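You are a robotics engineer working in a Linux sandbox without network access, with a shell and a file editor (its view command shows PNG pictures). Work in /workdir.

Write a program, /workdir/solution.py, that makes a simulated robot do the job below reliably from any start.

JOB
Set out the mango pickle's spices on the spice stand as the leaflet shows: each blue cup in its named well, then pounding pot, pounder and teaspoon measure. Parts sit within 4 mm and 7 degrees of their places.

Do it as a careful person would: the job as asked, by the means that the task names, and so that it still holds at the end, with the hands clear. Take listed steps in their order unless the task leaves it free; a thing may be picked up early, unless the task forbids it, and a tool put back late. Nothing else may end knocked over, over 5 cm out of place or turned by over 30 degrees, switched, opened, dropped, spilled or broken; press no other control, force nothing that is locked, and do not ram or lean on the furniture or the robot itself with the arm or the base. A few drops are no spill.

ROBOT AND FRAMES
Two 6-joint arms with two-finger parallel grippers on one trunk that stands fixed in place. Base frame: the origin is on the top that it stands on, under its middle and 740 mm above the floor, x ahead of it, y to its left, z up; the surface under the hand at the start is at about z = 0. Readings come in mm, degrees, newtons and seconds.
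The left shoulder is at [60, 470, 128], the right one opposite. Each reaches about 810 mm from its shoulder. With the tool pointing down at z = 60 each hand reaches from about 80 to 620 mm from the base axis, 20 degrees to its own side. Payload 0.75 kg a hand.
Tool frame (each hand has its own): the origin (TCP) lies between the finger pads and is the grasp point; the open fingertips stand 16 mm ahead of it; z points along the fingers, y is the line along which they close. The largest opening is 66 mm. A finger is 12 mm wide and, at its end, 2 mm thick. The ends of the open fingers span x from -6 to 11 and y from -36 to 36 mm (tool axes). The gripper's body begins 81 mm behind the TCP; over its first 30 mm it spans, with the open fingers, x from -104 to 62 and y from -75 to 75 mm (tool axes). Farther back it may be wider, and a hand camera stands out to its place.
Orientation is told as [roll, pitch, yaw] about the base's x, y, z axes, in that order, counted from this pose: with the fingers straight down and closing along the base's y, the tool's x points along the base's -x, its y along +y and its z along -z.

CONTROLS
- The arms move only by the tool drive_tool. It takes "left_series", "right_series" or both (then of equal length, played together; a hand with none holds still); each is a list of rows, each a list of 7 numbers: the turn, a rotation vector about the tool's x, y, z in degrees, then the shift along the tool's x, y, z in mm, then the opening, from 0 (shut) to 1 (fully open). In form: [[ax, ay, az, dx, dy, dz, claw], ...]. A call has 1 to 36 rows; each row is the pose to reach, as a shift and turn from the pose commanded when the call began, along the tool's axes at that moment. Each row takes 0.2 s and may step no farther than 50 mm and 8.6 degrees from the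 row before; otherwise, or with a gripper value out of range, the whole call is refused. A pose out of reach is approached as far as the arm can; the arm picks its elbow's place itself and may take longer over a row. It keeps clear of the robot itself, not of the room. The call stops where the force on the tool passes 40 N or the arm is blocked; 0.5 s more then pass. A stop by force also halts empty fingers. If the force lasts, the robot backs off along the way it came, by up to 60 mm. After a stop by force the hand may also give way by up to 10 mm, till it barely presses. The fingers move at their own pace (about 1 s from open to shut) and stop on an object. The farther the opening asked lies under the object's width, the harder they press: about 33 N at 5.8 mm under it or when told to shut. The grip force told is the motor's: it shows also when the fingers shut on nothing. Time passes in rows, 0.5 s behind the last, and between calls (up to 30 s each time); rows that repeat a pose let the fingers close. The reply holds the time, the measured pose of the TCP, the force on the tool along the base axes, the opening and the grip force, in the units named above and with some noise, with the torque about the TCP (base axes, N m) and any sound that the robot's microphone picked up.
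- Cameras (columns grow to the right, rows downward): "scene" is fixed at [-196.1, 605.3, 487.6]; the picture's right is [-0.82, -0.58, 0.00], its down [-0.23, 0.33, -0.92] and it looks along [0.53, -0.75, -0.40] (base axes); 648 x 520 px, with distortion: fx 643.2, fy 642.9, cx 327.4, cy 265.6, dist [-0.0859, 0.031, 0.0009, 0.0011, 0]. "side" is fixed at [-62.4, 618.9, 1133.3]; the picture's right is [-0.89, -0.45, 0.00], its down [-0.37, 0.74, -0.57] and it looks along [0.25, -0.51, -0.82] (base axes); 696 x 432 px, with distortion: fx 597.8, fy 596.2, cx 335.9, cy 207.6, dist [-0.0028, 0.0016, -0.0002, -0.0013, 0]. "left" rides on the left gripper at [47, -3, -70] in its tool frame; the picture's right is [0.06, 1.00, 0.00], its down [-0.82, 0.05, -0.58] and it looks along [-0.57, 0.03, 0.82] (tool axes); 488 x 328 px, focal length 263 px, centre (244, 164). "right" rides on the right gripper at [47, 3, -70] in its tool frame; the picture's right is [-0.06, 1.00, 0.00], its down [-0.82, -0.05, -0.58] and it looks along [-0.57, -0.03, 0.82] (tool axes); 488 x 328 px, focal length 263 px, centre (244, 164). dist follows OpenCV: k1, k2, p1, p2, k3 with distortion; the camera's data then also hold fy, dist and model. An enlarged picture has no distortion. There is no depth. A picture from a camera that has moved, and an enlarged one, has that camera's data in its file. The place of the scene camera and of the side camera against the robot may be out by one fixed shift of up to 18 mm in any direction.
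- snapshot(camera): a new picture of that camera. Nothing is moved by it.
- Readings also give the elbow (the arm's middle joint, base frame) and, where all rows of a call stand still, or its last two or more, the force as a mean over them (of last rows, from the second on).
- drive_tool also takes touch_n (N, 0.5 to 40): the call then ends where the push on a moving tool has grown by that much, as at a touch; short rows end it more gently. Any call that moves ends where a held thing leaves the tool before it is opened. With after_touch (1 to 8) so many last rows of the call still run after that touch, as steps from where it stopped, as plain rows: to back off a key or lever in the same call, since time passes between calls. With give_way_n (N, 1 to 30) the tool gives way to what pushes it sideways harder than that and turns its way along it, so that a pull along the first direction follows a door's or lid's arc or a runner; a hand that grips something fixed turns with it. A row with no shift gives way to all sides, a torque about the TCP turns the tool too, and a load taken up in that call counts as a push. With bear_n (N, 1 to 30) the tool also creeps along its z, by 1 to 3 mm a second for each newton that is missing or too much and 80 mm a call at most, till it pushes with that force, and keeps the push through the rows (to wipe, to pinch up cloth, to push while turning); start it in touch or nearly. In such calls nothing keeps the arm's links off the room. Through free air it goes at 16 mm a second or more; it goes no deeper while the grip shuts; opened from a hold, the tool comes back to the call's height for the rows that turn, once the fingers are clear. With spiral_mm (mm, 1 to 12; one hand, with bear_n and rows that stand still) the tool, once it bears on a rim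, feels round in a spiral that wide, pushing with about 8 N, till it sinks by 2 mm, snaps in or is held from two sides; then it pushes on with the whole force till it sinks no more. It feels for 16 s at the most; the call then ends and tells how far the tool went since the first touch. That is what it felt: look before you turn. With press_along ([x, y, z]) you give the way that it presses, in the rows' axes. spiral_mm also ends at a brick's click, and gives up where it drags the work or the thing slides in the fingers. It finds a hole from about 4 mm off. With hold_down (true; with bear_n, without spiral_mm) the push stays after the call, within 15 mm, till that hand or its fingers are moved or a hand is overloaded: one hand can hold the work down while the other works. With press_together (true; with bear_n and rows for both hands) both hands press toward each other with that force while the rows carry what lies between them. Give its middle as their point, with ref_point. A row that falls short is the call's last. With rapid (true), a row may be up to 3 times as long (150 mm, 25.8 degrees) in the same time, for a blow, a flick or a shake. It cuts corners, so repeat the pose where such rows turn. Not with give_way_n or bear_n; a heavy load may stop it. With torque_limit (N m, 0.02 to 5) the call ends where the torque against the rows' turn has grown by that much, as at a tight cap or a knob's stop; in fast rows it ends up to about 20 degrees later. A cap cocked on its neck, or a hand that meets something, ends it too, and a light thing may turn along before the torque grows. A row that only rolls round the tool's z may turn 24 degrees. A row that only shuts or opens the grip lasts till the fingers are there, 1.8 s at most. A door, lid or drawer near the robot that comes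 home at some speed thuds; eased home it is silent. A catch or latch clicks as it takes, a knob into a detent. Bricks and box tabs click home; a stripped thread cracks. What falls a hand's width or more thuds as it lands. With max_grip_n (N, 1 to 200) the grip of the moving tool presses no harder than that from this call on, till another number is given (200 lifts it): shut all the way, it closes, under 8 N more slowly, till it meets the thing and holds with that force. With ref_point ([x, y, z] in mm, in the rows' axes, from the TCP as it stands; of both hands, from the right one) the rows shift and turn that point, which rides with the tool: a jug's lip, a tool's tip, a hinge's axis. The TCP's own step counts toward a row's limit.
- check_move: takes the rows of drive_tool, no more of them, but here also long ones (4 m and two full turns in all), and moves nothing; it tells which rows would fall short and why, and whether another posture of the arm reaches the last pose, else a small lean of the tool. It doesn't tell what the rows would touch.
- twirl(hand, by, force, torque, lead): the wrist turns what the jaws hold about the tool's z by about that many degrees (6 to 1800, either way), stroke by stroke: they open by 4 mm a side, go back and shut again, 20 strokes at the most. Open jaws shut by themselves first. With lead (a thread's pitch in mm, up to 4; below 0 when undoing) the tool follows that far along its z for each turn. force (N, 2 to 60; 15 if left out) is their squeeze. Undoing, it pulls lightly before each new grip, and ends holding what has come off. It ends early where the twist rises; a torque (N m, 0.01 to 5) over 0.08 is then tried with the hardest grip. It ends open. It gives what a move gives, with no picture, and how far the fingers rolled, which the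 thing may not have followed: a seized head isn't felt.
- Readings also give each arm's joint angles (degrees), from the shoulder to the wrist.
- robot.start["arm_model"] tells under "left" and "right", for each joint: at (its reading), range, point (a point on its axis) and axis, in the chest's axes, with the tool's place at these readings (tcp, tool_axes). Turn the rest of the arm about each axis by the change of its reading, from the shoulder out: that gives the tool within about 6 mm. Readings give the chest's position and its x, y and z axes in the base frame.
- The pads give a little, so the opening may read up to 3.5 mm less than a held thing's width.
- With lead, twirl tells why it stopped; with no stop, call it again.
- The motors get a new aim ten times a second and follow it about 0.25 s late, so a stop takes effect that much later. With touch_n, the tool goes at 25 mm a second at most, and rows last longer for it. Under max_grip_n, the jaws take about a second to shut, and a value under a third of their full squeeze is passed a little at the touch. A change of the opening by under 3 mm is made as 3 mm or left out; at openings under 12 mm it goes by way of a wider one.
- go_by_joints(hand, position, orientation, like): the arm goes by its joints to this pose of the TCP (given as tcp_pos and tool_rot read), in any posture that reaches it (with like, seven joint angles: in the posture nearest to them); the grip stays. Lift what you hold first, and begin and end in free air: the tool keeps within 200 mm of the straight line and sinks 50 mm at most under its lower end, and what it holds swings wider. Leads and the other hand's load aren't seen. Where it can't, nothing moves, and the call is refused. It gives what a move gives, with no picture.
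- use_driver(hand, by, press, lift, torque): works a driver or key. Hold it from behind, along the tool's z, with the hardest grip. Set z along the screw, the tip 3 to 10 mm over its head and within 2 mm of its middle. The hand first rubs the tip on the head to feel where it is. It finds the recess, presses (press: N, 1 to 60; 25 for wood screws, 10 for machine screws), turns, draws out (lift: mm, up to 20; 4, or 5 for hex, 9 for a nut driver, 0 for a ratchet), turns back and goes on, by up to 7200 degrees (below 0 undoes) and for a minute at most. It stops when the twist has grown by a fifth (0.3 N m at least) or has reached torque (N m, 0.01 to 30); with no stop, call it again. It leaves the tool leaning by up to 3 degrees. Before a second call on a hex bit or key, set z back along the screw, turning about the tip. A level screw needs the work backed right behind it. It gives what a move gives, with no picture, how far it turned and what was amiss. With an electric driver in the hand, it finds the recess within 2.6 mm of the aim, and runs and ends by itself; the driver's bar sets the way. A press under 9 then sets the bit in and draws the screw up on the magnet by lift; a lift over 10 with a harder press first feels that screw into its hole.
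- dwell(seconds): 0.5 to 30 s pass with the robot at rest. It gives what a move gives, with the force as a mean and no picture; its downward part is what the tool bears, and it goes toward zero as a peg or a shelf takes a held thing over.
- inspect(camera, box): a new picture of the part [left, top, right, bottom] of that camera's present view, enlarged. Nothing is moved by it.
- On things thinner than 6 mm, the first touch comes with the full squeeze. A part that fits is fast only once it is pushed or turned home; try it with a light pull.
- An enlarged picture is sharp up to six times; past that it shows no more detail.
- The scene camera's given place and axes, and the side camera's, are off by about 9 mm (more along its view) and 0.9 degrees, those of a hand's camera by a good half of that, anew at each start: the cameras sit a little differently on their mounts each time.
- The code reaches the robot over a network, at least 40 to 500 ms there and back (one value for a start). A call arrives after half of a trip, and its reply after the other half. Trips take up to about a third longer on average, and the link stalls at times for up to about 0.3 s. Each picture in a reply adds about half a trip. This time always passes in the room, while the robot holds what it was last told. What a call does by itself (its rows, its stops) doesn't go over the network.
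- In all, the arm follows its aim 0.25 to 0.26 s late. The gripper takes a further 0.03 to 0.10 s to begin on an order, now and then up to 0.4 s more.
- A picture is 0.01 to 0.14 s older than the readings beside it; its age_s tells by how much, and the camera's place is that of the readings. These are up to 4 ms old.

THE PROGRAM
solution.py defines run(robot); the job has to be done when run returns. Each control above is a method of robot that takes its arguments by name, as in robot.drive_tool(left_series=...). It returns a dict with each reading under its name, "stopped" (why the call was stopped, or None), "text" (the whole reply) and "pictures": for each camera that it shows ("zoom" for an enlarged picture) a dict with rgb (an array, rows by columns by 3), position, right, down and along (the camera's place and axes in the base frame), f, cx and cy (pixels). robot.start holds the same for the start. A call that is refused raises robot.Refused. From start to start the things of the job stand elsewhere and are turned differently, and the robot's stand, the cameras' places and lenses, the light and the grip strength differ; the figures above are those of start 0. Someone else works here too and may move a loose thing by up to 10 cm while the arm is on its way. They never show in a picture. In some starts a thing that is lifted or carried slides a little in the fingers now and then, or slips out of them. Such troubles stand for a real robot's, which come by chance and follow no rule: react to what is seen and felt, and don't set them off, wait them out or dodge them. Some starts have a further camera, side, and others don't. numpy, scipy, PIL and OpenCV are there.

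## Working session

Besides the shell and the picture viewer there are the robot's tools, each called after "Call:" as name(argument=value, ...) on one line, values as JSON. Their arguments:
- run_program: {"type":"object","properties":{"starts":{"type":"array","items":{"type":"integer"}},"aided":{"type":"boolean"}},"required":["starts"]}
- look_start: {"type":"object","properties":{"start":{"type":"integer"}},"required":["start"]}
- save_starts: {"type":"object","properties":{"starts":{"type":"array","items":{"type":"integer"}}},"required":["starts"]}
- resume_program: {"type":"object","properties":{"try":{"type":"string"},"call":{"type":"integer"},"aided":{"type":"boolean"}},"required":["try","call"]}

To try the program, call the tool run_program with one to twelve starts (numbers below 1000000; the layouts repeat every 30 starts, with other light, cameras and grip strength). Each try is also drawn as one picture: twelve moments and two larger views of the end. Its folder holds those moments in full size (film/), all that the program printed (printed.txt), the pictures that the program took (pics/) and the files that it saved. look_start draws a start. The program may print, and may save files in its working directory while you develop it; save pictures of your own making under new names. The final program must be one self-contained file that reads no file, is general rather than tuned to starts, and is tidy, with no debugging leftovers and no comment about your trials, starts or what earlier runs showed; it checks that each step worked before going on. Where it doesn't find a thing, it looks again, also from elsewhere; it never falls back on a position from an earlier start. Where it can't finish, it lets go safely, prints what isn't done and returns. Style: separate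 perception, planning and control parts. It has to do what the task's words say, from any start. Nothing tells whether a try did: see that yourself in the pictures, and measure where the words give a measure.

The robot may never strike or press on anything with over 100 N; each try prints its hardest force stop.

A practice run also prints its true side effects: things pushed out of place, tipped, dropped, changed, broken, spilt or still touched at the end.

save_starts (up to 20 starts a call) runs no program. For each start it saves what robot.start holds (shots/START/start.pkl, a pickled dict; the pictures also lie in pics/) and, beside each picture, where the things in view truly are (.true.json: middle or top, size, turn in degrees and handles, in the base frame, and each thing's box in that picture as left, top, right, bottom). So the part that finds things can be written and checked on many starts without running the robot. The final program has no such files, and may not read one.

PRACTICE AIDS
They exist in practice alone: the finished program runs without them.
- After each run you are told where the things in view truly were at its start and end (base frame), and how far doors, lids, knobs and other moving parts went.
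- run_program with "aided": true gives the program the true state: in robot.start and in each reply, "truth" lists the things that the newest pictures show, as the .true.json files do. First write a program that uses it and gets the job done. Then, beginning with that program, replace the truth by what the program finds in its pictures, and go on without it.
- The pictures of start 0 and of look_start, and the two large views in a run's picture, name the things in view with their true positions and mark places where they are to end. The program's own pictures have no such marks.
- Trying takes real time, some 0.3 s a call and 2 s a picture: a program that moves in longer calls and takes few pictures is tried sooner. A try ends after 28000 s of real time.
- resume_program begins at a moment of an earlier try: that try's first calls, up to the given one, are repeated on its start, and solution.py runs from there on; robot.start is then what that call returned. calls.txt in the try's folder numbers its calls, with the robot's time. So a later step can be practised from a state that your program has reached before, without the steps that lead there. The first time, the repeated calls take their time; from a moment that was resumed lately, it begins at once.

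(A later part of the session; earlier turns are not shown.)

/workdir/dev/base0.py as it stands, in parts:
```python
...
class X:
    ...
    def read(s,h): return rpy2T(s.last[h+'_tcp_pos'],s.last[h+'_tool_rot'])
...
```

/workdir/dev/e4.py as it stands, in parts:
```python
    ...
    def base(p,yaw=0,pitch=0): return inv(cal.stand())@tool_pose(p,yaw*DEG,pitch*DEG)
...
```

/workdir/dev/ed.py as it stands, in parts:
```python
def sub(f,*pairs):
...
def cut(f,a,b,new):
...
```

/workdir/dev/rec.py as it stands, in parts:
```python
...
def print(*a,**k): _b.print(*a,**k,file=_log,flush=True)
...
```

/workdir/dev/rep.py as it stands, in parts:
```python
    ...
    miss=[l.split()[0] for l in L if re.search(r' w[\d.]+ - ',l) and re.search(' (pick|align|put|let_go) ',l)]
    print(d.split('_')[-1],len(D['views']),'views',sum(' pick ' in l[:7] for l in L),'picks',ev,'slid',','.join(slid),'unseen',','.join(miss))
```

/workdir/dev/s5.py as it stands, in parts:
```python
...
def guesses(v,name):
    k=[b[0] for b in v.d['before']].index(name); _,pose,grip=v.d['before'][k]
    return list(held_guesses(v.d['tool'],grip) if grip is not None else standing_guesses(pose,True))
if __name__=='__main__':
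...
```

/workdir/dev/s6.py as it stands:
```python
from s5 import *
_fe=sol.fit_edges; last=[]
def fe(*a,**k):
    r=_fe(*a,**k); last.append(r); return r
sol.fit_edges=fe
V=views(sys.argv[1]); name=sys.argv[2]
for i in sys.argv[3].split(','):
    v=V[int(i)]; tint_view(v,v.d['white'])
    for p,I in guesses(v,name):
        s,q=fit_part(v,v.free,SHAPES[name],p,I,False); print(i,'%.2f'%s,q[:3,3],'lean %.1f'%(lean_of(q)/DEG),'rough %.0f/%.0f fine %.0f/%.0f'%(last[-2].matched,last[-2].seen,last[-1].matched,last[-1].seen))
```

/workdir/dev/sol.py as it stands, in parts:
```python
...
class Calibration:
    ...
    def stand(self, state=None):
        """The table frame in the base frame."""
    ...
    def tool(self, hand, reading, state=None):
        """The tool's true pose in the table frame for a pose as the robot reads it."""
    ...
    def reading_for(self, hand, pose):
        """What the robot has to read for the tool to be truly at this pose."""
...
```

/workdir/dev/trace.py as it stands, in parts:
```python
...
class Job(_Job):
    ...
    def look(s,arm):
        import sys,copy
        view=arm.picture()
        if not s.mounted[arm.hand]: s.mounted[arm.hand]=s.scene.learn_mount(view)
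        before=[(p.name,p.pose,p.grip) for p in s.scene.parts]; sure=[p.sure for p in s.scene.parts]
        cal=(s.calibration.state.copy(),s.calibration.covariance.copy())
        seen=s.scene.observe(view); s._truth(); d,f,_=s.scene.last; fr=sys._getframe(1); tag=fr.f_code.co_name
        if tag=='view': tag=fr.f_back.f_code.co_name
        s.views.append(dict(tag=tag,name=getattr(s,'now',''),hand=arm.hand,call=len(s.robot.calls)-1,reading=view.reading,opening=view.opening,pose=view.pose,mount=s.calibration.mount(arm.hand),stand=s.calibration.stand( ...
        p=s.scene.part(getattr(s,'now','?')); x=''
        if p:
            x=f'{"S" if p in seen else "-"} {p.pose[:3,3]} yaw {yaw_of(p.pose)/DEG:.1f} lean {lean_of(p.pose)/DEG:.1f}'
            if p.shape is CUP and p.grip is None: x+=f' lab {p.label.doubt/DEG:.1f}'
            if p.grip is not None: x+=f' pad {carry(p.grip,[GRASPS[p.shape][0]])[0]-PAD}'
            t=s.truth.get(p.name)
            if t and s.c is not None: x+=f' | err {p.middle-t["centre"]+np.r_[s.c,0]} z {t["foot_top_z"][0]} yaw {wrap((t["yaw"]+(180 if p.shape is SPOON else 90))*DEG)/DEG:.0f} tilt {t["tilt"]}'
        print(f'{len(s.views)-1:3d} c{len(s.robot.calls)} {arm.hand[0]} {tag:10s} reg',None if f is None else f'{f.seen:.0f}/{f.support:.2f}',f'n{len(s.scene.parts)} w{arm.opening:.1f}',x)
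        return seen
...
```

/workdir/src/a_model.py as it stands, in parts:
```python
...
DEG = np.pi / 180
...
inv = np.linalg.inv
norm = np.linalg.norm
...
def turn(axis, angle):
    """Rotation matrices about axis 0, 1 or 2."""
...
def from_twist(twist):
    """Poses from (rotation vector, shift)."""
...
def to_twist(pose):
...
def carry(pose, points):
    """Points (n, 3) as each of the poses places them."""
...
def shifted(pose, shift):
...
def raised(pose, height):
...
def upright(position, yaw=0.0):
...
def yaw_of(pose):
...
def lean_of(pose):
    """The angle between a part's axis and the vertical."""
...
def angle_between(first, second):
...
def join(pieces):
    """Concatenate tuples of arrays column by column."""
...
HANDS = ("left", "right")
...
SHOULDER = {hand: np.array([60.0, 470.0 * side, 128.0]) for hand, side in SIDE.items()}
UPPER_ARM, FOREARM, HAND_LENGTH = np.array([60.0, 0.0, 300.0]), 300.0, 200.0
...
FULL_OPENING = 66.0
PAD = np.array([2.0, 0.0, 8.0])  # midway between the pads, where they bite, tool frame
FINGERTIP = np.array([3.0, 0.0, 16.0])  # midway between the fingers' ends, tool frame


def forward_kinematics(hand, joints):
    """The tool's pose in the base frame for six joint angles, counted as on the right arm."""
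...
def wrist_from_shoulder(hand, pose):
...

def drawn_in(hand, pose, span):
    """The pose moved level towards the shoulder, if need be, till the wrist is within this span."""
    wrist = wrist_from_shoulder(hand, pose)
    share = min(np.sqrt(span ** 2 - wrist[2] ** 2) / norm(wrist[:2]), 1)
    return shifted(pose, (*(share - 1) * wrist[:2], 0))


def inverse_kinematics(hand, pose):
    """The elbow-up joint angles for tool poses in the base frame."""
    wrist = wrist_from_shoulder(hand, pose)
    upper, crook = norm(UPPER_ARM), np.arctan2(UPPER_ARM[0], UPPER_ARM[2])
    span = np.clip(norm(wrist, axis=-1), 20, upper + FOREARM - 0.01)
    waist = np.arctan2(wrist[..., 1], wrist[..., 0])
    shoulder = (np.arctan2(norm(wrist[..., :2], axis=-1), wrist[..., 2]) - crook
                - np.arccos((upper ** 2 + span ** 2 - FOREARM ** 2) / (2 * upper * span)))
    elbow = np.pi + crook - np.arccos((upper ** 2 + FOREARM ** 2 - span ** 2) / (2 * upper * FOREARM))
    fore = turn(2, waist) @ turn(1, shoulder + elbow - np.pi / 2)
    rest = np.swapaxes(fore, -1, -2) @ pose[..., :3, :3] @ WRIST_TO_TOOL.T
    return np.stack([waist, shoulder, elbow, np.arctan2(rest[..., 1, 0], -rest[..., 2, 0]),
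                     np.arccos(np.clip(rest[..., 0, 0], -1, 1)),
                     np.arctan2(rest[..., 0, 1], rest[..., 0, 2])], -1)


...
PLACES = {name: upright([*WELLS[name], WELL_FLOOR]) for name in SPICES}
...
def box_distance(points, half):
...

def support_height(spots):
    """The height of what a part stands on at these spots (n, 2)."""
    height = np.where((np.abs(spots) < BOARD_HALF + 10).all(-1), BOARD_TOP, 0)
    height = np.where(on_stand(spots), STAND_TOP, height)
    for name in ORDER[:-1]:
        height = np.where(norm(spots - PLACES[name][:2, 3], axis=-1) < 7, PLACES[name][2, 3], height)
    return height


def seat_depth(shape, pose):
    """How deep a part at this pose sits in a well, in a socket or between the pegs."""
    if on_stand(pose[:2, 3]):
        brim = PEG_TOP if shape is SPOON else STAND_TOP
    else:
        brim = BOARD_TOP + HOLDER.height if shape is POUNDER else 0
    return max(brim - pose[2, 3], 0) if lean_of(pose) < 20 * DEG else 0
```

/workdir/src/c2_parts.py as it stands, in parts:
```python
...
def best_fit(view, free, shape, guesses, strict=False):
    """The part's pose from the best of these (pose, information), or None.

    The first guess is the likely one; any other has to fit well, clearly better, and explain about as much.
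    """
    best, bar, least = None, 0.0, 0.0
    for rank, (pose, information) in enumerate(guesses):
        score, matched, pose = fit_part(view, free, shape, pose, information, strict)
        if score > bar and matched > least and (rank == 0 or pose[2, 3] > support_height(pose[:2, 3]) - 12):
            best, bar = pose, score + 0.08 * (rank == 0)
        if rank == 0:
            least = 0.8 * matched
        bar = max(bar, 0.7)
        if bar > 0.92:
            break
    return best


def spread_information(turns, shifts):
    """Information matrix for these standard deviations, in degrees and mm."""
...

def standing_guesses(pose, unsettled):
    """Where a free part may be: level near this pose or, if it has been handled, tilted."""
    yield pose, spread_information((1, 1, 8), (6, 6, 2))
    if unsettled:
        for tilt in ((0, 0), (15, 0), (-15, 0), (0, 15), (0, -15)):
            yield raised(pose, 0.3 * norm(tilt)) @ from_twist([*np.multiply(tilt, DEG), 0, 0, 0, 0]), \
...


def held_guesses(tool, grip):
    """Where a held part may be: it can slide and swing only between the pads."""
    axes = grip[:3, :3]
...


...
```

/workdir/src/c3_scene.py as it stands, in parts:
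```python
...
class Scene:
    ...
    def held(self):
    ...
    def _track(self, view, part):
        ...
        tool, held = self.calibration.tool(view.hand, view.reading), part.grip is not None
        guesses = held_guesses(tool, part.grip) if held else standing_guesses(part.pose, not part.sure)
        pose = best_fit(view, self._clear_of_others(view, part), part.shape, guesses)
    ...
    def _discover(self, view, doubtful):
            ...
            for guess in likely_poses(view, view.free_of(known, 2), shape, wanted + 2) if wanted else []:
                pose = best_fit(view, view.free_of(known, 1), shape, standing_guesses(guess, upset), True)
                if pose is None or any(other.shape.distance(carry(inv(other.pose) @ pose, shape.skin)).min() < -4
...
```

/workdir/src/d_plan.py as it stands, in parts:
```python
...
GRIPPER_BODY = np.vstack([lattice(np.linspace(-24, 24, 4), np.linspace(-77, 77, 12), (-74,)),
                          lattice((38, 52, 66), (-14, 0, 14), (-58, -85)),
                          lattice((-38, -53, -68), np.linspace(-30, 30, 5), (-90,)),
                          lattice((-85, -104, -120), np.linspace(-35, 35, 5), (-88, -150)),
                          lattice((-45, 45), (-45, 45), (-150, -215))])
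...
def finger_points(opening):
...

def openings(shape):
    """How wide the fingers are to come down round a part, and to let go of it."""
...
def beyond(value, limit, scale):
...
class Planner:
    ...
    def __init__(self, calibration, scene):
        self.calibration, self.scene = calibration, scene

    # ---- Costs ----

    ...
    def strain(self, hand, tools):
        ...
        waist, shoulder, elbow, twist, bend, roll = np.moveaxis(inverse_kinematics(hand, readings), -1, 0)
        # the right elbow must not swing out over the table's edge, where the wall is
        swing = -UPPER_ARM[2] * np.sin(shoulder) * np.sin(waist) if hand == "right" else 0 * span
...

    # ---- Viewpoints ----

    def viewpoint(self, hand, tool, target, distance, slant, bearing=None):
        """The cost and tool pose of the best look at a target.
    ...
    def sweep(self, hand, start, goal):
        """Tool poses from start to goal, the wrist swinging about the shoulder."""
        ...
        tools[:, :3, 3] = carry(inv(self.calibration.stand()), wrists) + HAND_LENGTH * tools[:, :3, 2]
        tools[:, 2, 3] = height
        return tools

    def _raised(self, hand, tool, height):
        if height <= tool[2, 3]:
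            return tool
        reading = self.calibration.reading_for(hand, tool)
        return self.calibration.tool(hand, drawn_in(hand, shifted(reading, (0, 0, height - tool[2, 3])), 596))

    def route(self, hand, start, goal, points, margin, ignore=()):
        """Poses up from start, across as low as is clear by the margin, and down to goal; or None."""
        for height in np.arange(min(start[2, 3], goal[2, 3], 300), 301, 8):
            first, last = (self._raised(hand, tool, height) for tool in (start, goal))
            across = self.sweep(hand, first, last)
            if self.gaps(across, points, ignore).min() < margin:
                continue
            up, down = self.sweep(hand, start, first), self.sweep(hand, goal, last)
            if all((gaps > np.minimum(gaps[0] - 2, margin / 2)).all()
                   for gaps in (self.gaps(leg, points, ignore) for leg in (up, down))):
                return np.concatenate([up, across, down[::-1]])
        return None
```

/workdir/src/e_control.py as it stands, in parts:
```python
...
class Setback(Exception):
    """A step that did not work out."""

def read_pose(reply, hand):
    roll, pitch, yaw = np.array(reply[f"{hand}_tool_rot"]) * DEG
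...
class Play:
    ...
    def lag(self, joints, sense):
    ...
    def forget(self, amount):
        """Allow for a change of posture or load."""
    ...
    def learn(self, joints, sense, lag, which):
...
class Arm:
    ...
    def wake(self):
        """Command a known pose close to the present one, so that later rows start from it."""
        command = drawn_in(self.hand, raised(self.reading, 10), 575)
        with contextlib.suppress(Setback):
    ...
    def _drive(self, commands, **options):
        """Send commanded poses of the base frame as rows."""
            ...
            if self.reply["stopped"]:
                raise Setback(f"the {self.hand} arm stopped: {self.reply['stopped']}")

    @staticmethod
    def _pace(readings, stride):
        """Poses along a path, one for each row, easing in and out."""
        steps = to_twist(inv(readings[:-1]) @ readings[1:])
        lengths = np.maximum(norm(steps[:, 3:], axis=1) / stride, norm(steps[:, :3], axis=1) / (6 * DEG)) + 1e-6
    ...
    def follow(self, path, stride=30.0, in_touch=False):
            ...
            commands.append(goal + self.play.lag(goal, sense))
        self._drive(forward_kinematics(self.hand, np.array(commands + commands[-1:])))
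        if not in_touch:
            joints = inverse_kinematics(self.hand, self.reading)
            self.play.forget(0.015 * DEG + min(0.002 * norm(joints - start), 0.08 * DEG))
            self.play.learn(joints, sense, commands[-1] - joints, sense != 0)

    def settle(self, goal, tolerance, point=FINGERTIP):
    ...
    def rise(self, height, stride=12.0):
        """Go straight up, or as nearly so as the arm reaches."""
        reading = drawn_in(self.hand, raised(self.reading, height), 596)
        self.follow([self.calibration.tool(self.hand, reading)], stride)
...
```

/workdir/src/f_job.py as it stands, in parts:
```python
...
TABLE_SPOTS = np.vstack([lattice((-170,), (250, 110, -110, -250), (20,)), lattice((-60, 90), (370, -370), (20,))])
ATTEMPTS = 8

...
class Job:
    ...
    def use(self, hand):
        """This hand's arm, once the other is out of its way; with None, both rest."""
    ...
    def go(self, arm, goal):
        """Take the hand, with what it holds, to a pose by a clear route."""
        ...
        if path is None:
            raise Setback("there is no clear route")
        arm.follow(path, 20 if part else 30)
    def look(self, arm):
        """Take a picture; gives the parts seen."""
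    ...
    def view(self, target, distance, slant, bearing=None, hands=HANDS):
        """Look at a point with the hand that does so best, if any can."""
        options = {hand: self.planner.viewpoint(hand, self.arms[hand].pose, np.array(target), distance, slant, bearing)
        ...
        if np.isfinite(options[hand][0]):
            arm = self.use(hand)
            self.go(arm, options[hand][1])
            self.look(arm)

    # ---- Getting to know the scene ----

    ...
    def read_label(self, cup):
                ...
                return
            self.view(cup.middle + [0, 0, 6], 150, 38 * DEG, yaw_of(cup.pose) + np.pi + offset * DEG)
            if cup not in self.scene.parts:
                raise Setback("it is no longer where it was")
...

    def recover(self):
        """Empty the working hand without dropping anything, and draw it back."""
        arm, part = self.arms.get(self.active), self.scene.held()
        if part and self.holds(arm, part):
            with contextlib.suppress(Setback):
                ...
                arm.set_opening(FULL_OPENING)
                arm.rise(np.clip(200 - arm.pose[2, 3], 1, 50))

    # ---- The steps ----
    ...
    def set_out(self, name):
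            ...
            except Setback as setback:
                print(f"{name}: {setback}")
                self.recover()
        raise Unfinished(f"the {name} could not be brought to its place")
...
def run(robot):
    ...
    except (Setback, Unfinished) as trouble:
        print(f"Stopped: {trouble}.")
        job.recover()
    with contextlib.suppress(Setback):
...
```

View /workdir/view/a.jpg

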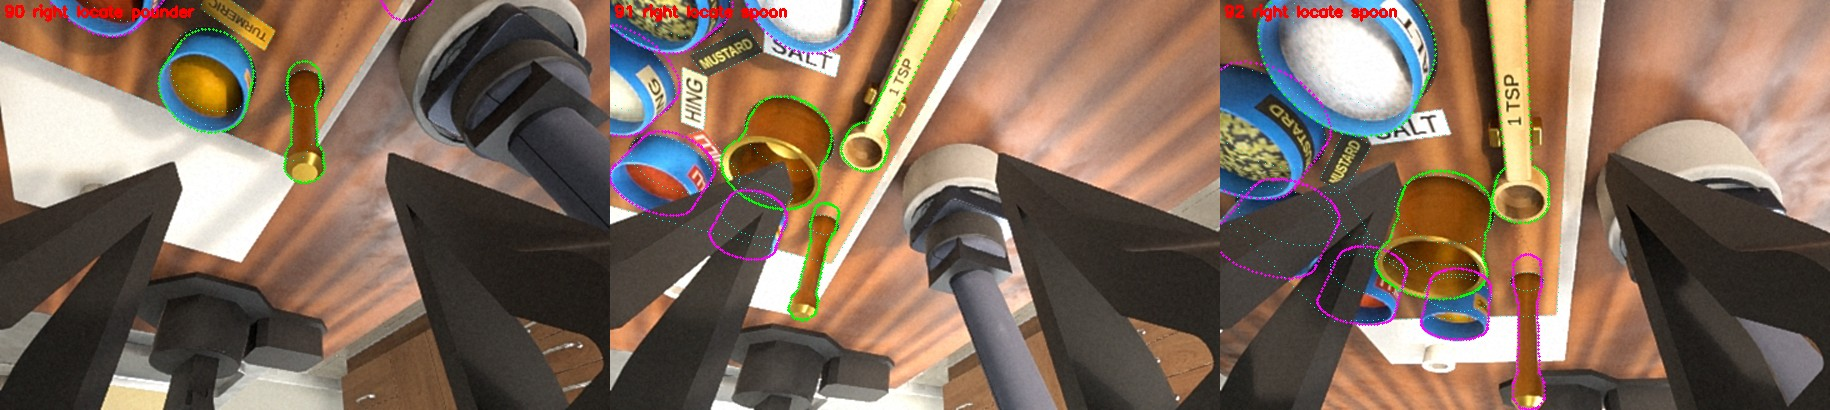

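```bash
cd /workdir; cp -r src src_v2
cat > /tmp/e.py <<'E'
import sys; sys.path.insert(0,'dev')
from ed import *
cut('src/a_model.py','def drawn_in(','def inverse_kinematics','''def lean_limit(hand, waist, stand):
    """The shoulder angle down to which the upper arm may lean back and keep off the wall and its sill."""
    waists, leans = np.arange(-180, 181, 3) * DEG, np.arange(0, -70, -0.25) * DEG
    outwards = np.c_[np.cos(waists), np.sin(waists), 0 * waists][:, None]
    tops = carry(inv(stand), SHOULDER[hand] + UPPER_ARM[2] * np.sin(leans)[:, None] * outwards)
    clear = np.cumprod(tops[..., 1] > np.interp(tops[..., 0], *WALL_LINE.T), 1).sum(1)
    return np.interp(waist, waists, leans[np.maximum(clear - 1, 0)])


def within_reach(hand, pose, stand, span=596.0):
    """Poses moved level, if need be, till the wrist is neither too far from the shoulder nor too near."""
    wrist = wrist_from_shoulder(hand, pose)
    radius, height = norm(wrist[..., :2], axis=-1), wrist[..., 2]
    elbow = turn(1, lean_limit(hand, np.arctan2(wrist[..., 1], wrist[..., 0]), stand)) @ UPPER_ARM
    nearest = elbow[..., 0] + np.sqrt(np.maximum(FOREARM ** 2 - (height - elbow[..., 2]) ** 2, 0))
    share = np.clip(radius, nearest, np.sqrt(span ** 2 - height ** 2)) / radius
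    return shifted(pose, (share - 1)[..., None] * wrist * [1, 1, 0])


''')
sub('src/a_model.py','''midway between the fingers' ends, tool frame
''','''midway between the fingers' ends, tool frame
WALL_LINE = np.array([(-275.0, -473.0), (-225.0, -550.0), (-190.0, -570.0)])  # the upper arm stays left of it
''',
'''def support_height(spots):
    """The height of what a part stands on at these spots (n, 2)."""''','''def support_height(spots, well_radius=7):
    """The height of what a part stands on at these spots (n, 2); it drops into a well within the radius."""''',
'''axis=-1) < 7, PLACES''','''axis=-1) < well_radius, PLACES''',
'''def seat_depth(''','''def sunk(shape, pose):
    """Whether a part at this pose would reach into what it stands on."""
    skin = carry(pose, shape.skin)
    lowest = skin[skin[:, 2].argmin()]
    return lowest[2] < support_height(lowest[:2], 27) - 5


def unsteady(shape, pose):
    """Whether a part at this pose is tilted or raised, or stands across an edge."""
    return (lean_of(pose) > 3 * DEG or pose[2, 3] > support_height(pose[:2, 3]) + 4
            or np.ptp(support_height(carry(pose, shape.skin)[:, :2], 0)) > 0)


def seat_depth(''')

sub('src/c2_parts.py','(rank == 0 or pose[2, 3] > support_height(pose[:2, 3]) - 12)','(rank == 0 or not sunk(shape, pose))')
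cut('src/c2_parts.py','def standing_guesses','def held_guesses','''def standing_guesses(shape, pose, handled):
    """Where a free part may be: level on its support near this pose or, if that is in doubt, tilted."""
    spot = carry(pose, [(0, 0, shape.height / 2)])[0, :2]
    level = upright((*spot, support_height(spot)), yaw_of(pose))
    yield level, spread_information((1, 1, 8), (6, 6, 2))
    if handled or unsteady(shape, pose):
        loose = spread_information((8, 8, 8), (6, 6, 5))
        yield pose, loose
        for tilt in ((15, 0), (-15, 0), (0, 15), (0, -15)):
            yield raised(level, 4.5) @ from_twist([*np.multiply(tilt, DEG), 0, 0, 0, 0]), loose


''')
sub('src/c3_scene.py','standing_guesses(part.pose, not part.sure)','standing_guesses(part.shape, part.pose, not part.sure)',
'standing_guesses(guess, upset)','standing_guesses(shape, guess, upset)')

sub('src/d_plan.py','''        self.calibration, self.scene = calibration, scene
''','''        self.calibration, self.scene = calibration, scene
        self.shunned = {hand: [] for hand in HANDS}  # poses that a hand did not get to
''',
'''def openings(''','''def base_gap(hand, readings):
    """How far a hand is from where the robot refuses to take it, for fear of meeting the arm's base."""
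    def gap(points, top):
        return box_distance(carry(readings, points) - SHOULDER[hand] * [1, 1, 0], [27, 21, top]).min(-1)
    return np.minimum(gap(finger_points(FULL_OPENING), 55) - 85, gap(GRIPPER_BODY, -20) - 112)


def openings(''')
cut('src/d_plan.py',"        # the right elbow must not","    # ---- Viewpoints",'''        lean = (lean_limit(hand, waist, self.calibration.stand()) - shoulder) / DEG
        limits = [(span, 540, 590), (np.abs(waist) / DEG, 125, 160), (lean, -7, -1.5), (elbow / DEG, 155, 172),
                  (np.abs(twist) / DEG, 45, 100), (bend / DEG, 110, 122), (-bend / DEG, -35, -15),
                  (np.abs(roll) / DEG, 135, 166), (-base_gap(hand, readings), -16, 4)]
        cost = sum(4 * beyond(value, easy, hard - easy) for value, easy, hard in limits)
        for pose in self.shunned[hand]:
            offsets = to_twist(inv(pose) @ tools)
            cost = cost + 20 * ((norm(offsets[..., :3], axis=-1) < 14 * DEG) & (norm(offsets[..., 3:], axis=-1) < 25))
        return np.where(np.any([value > hard for value, _, hard in limits], 0), np.inf, cost)

''')
cut('src/d_plan.py','''        tools[:, 2, 3] = height
''',None,'''        tools[:, 2, 3] = height
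        return self._reachable(hand, tools)

    def _reachable(self, hand, tools):
        readings = self.calibration.reading_for(hand, tools)
        return self.calibration.tool(hand, within_reach(hand, readings, self.calibration.stand()))

    def _clearances(self, hand, path, points, ignore):
        """The gaps along a path, with the one to the arm's base as a last column."""
        return np.c_[self.gaps(path, points, ignore), base_gap(hand, self.calibration.reading_for(hand, path))]

    def route(self, hand, start, goal, points, margin, ignore=()):
        """Poses up from start, across as low as is clear by the margin, and down to goal; or None."""
        for height in np.arange(min(start[2, 3], goal[2, 3], 300), 301, 8):
            first, last = (self._reachable(hand, raised(tool, max(height - tool[2, 3], 0))) for tool in (start, goal))
            across = self.sweep(hand, first, last)
            if self._clearances(hand, across, points, ignore).min() < margin:
                continue
            up, down = self.sweep(hand, start, first), self.sweep(hand, goal, last)
            if all((gaps > np.minimum(gaps[0] - 2, margin / 2)).all()
                   for gaps in (self._clearances(hand, leg, points, ignore) for leg in (up, down))):
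                return np.concatenate([up, across, down[::-1]])
        return None
''')

sub('src/e_control.py','''def read_pose(''','''class Hindrance(Setback):
    """A hand that did not get to the pose that it was sent to."""

    def __init__(self, reason, goal):
        super().__init__(reason)
        self.goal = goal


def read_pose(''',
'drawn_in(self.hand, raised(self.reading, 10), 575)','within_reach(self.hand, raised(self.reading, 10), self.calibration.stand(), 575)',
'drawn_in(self.hand, raised(self.reading, height), 596)','within_reach(self.hand, raised(self.reading, height), self.calibration.stand())',
'''stopped: {self.reply['stopped']}")
''','''stopped: {self.reply['stopped']}")
            if "out of reach" in self.reply["text"]:
                joints = inverse_kinematics(self.hand, self.reading)
                self.command = forward_kinematics(self.hand, joints + self.play.lag(joints, 0))
                return
''',
'''        self._drive(forward_kinematics(self.hand, np.array(commands + commands[-1:])))
        if not in_touch:
            joints = inverse_kinematics(self.hand, self.reading)
            self.play.forget(0.015 * DEG + min(0.002 * norm(joints - start), 0.08 * DEG))
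            self.play.learn(joints, sense, commands[-1] - joints, sense != 0)
''','''        way = np.concatenate([[self.command], forward_kinematics(self.hand, np.array(commands + commands[-1:]))])
        try:
            self._drive(way[1:])
        except Setback as setback:
            if "left the tool" in str(setback):
                raise
            self._back_off(way)
            raise Hindrance(str(setback), path[-1]) from setback
        if in_touch:
            return
        if norm((self.reading - readings[-1])[:3, 3]) > 20 or angle_between(self.reading, readings[-1]) > 5 * DEG:
            raise Hindrance(f"the {self.hand} hand fell short", path[-1])
        joints = inverse_kinematics(self.hand, self.reading)
        self.play.forget(0.015 * DEG + min(0.002 * norm(joints - start), 0.08 * DEG))
        self.play.learn(joints, sense, inverse_kinematics(self.hand, self.command) - joints, sense != 0)

    def _back_off(self, way):
        """Go back a few of the commanded poses that led here."""
        here = norm(inverse_kinematics(self.hand, way) - inverse_kinematics(self.hand, self.reading), axis=1).argmin()
        self._drive(self._pace(np.concatenate([[self.command], way[:max(here, 1)][::-1][:3]]), 15))
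''')

cut('src/f_job.py','''        """Look at a point with''','''    # ---- Getting to know''','''        """Look at a point with the hand that does so best, if any can; gives the parts seen."""
        options = {hand: self.planner.viewpoint(hand, self.arms[hand].pose, np.array(target), distance, slant, bearing)
                   for hand in hands}
        hand = min(hands, key=lambda hand: options[hand][0] + (0 if hand == self.active else 2))
        return self.look_from(hand, options[hand][1]) if np.isfinite(options[hand][0]) else []

    def look_from(self, hand, pose):
        try:
            arm = self.use(hand)
            self.go(arm, pose)
            return self.look(arm)
        except Setback as setback:
            self.recover(setback)
            return []

''')
sub('src/f_job.py','''                arm = self.use(hand)
                self.go(arm, goal)
                self.look(arm)
''','''                self.look_from(hand, goal)
''',
'''            raise Setback("there is no clear route")''','''            raise Hindrance("there is no clear route", goal)''',
'''            self.view(cup.middle + [0, 0, 6], 150, 38 * DEG, yaw_of(cup.pose) + np.pi + offset * DEG)
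''','''            cup.sure = cup in self.view(cup.middle + [0, 0, 6], 150, 38 * DEG, yaw_of(cup.pose) + np.pi + offset * DEG)
''',
'''    def recover(self):
        """Empty the working hand without dropping anything, and draw it back."""
        arm, part = self.arms.get(self.active), self.scene.held()
''','''    def recover(self, trouble):
        """Empty the working hand without dropping anything, and draw it back."""
        print(f"Setback: {trouble}.")
        arm, part = self.arms.get(self.active), self.scene.held()
        if isinstance(trouble, Hindrance):
            self.planner.shunned[arm.hand].append(trouble.goal)
''',
'''                arm.rise(np.clip(200 - arm.pose[2, 3], 1, 50))
''','''                arm.rise(np.clip(190 - arm.pose[2, 3], 1, 50))
                arm.wake()
''',
'''                print(f"{name}: {setback}")
                self.recover()''','''                self.recover(setback)''',
'''        print(f"Stopped: {trouble}.")
        job.recover()''','''        job.recover(trouble)''',
'ATTEMPTS = 8','ATTEMPTS = 10')
E
python /tmp/e.py; python build.py dev/rec.py dev/trace.py; cd dev; sed -i "s/if tag=='view': tag=fr.f_back.f_code.co_name/while tag in('view','look_from'): fr=fr.f_back; tag=fr.f_code.co_name/" trace.py
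sed -i 's/s,q=fit_part/s,_,q=fit_part/' s5.py s6.py; sed -i 's/standing_guesses(pose,True)/standing_guesses(SHAPES[name],pose,True)/' s5.py
python - <<'E'
s=open('rep.py').read()
s=s.replace("""ev=[l.strip()[:70] for l in L if re.match(r'\\s+STOP|\\w+: |Stopped|Not in',l)]""","""ev=[re.sub(r'Setback: |the \\w+ arm stopped: stopped in row \\d+ ','',l.strip())[:50] for l in L if re.match(r'\\w+: |Stopped|Not in',l)][:6]
    T=[r['text'] for n,k,r in D['calls']]; ev+=[f'{w} x{c}' for w in ('leant','out of reach','heard') if (c:=sum(w in t for t in T))]""")
s=s.replace("'slid',','.join(slid)","'slid',len(slid)")
open('rep.py','w').write(s)
E
python rep.py 019 | cut -c1-260; (time python p2.py 1) 2>&1 | cut -c1-210
```

```text
start307 116 views 10 picks ['chilli: (right hand): the held thing left the tool', 'chilli: (right hand): the arm was blocked (upper a', 'leant x2'] slid 0 unseen 
start312 102 views 11 picks ['pot: (right hand): the held thing left the tool; t'] slid 1 unseen 
start314 114 views 11 picks [] slid 1 unseen 
start315 101 views 2 picks ['hing: its label was not made out', 'hing: its label was not made out', 'hing: its label was not made out', 'hing: its label was not made out', 'hing: its label was not made out', 'hing: its label was not made out'] slid 0 unseen 
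start316 105 views 10 picks ['spoon: no hand can take it to its place', 'spoon: no hand can take it to its place'] slid 0 unseen 
start318 97 views 9 picks ['chilli: (right hand): the arm was blocked (upper a', 'pounder: (left hand): the held thing left the tool', 'leant x4'] slid 5 unseen 
start319 43 views 1 picks ['turmeric: (right hand): the arm was blocked (upper', 'turmeric: (right hand): the arm was blocked (upper', 'chilli: (right hand): the arm was blocked (upper a', 'chilli: (right hand): the arm was blocked (upper a', 'chilli: (right h
start321 88 views 10 picks ['salt: it is not where it was', 'pounder: (left hand): the held thing left the tool'] slid 7 unseen 
start322 131 views 12 picks [] slid 8 unseen 
start324 20 views 1 picks ['turmeric: drive_tool was refused: row 1 steps fart', 'turmeric: drive_tool was refused: row 1 steps fart', 'turmeric: drive_tool was refused: row 1 steps fart', 'turmeric: drive_tool was refused: row 1 steps fart', 'turmeric: drive_
start328 120 views 12 picks [] slid 1 unseen 
start329 134 views 15 picks ['chilli: (right hand): the held thing left the tool', 'hing: it is not where it was', 'heard x1'] slid 4 unseen 
0 [330. -67.] 4s turm:r3/10 chil:r3/10 hing:l6/-10@-76,36 >:r1/0 must:l6/10@-76,36 >:r1/0 salt:l6/-10@-76,36 >:r1/0 pot:r0/0 poun:l0/0 spoo:r10/0
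1 [330. -67.] 4s turm:r2/-10 chil:r3/10 hing:l6/-10@-76,36 >:r1/0 must:l6/10@-76,36 >:r1/0 salt:l6/10@-76,36 >:r1/0 pot:r0/0 poun:l0/0 spoo:r16/-10
2 [280. -17.] 5s turm:r4/20 chil:r6/10@-76,36 >:l1/0 hing:l3/-10 must:l5/0@-76,36 >:r1/0 salt:l5/0@-76,36 >:r1/0 pot:r6/30 poun:l0/0 spoo:r10/0
3 [180. -17.] 3s turm:r3/-10 chil:r2/10 hing:l2/-10 must:l10/0@-32,0 >:r2/0 salt:l6/-20 pot:r0/0 poun:l0/0 spoo:r10/0
4 [180. -17.] 3s turm:r3/-10 chil:r3/10 hing:l4/0 must:l6/10 salt:l6/-20 pot:r3/20 poun:l0/0 spoo:r10/0
5 [180. -17.] 3s turm:r2/-10 chil:r2/10 hing:l1/0 must:l3/-10 salt:l5/-20 pot:r0/0 poun:l0/0 spoo:r10/0
6 [330. -67.] 4s turm:r2/10 chil:r3/10 hing:l6/-10@-76,36 >:r2/0 must:l6/-10@-76,36 >:r1/0 salt:l6/-10@-76,36 >:r1/0 pot:r0/0 poun:l0/0 spoo:r12/0
7 [180. -17.] 3s turm:r5/-20 chil:r3/0 hing:l1/0 must:l3/-10 salt:l5/20 pot:r0/0 poun:l0/0 spoo:r10/0
8 [230. -17.] 4s turm:r3/-10 chil:r4/20 hing:l6/0 must:l5/0@-76,36 >:r1/0 salt:l5/0@-76,36 >:r1/0 pot:r0/0 poun:l0/0 spoo:r9/0
9 [330. -67.] 4s turm:r2/10 chil:r3/10 hing:l9/0@-76,36 >:r1/0 must:l6/-10@-76,36 >:r1/0 salt:l6/-10@-76,36 >:r1/0 pot:r0/0 poun:l0/0 spoo:r10/0
10 [180. -17.] 2s turm:r4/-10 chil:r2/10 hing:l1/0 must:l3/-10 salt:l5/20 pot:r0/0 poun:l0/0 spoo:r10/0
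11 [180. -17.] 3s turm:r5/-20 chil:r3/10 hing:l1/0 must:l4/-10 salt:l7/20 pot:r0/0 poun:l0/0 spoo:r10/0
12 [180. -17.] 3s turm:r5/-20 chil:r2/10 hing:l1/0 must:l3/-10 salt:l6/10 pot:r0/0 poun:l0/0 spoo:r10/0
13 [180. -17.] 2s turm:r3/10 chil:r3/0 hing:l1/0 must:l4/-10 salt:l4/20 pot:r0/0 poun:l0/0 spoo:r10/0
14 [330. -67.] 4s turm:r2/10 chil:r3/10 hing:l6/10@-76,36 >:r1/0 must:l7/0@-76,36 >:r1/0 salt:l6/-10@-76,36 >:r1/0 pot:r0/0 poun:l0/0 spoo:r10/0
15 [180. -17.] 3s turm:r5/-20 chil:r2/10 hing:l1/0 must:l4/10 salt:l5/20 pot:r0/0 poun:l0/0 spoo:r10/0
16 [180. -17.] 3s turm:r2/-10 chil:r5/20 hing:l3/0 must:l3/-10 salt:l7/10@-76,36 >:r2/0 pot:r0/0 poun:l0/0 spoo:r10/0
17 [330. -67.] 4s turm:r3/10 chil:r4/10 hing:l6/-10@-76,36 >:r2/0 must:l6/-10@-76,36 >:r1/0 salt:l6/-10@-76,36 >:r1/0 pot:r0/0 poun:l0/0 spoo:r17/-15
18 [180. -17.] 3s turm:r6/-20 chil:r2/10 hing:l2/0 must:l4/-10 salt:l5/20 pot:r0/0 poun:l0/0 spoo:r10/0
19 [180. -17.] 3s turm:r4/20 chil:r3/10 hing:l1/0 must:l4/-10 salt:l4/20 pot:r0/0 poun:l0/0 spoo:r10/0
20 [180. -17.] 4s turm:r7/-20 chil:r4/10 hing:l5/0 must:l4/-10 salt:l7/10@-76,36 >:r2/0 pot:r0/0 poun:l0/0 spoo:r10/0
21 [180. -17.] 3s turm:r3/10 chil:r2/10 hing:l2/0 must:l4/-10 salt:l5/20 pot:r0/0 poun:l0/0 spoo:r15/-10
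22 [180. -17.] 3s turm:r5/20 chil:r2/0 hing:l1/0 must:l5/20 salt:l6/10 pot:r0/0 poun:l0/0 spoo:r10/0
23 [180. -17.] 3s turm:r3/-10 chil:r3/10 hing:l2/0 must:l9/10 salt:l5/20 pot:r0/0 poun:l0/0 spoo:r10/0
24 [280. -67.] 5s turm:r6/10 chil:r2/0 hing:l5/0@-76,36 >:r1/0 must:l6/0@-76,36 >:r1/0 salt:r5/-20 pot:r0/0 poun:l0/0 spoo:r10/0
25 [180. -17.] 4s turm:r2/10 chil:r2/10 hing:l1/0 must:l9/0@-32,0 >:r2/0 salt:l5/10 pot:r0/0 poun:l0/0 spoo:r33/30@0,-230 >:r9/0
26 [180. -17.] 5s turm:r7/10@-76,36 >:l2/0 chil:r7/-20 hing:l1/0 must:l9/0@-32,0 >:r2/0 salt:l4/20 pot:r0/0 poun:l0/0 spoo:r10/0
27 [330. -67.] 4s turm:r2/10 chil:r3/10 hing:l5/0@-76,36 >:r1/0 must:l6/10@-76,36 >:r1/0 salt:l5/0@-76,36 >:r1/0 pot:r0/0 poun:l0/0 spoo:r15/15
28 [330. -67.] 4s turm:r2/10 chil:r5/10 hing:l6/-10@-76,36 >:r2/0 must:l6/-10@-76,36 >:r1/0 salt:l6/-10@-76,36 >:r1/0 pot:r0/0 poun:l0/0 spoo:r10/0
29 [180. -17.] 4s turm:r3/10 chil:r10/20@-76,36 >:l2/0 hing:l1/0 must:l10/0@-32,0 >:r2/0 salt:l7/10@-76,36 >:r2/0 pot:r1/10 poun:l0/0 spoo:r10/0

real	1m45.644s
user	1m41.695s
sys	0m4.111s
```

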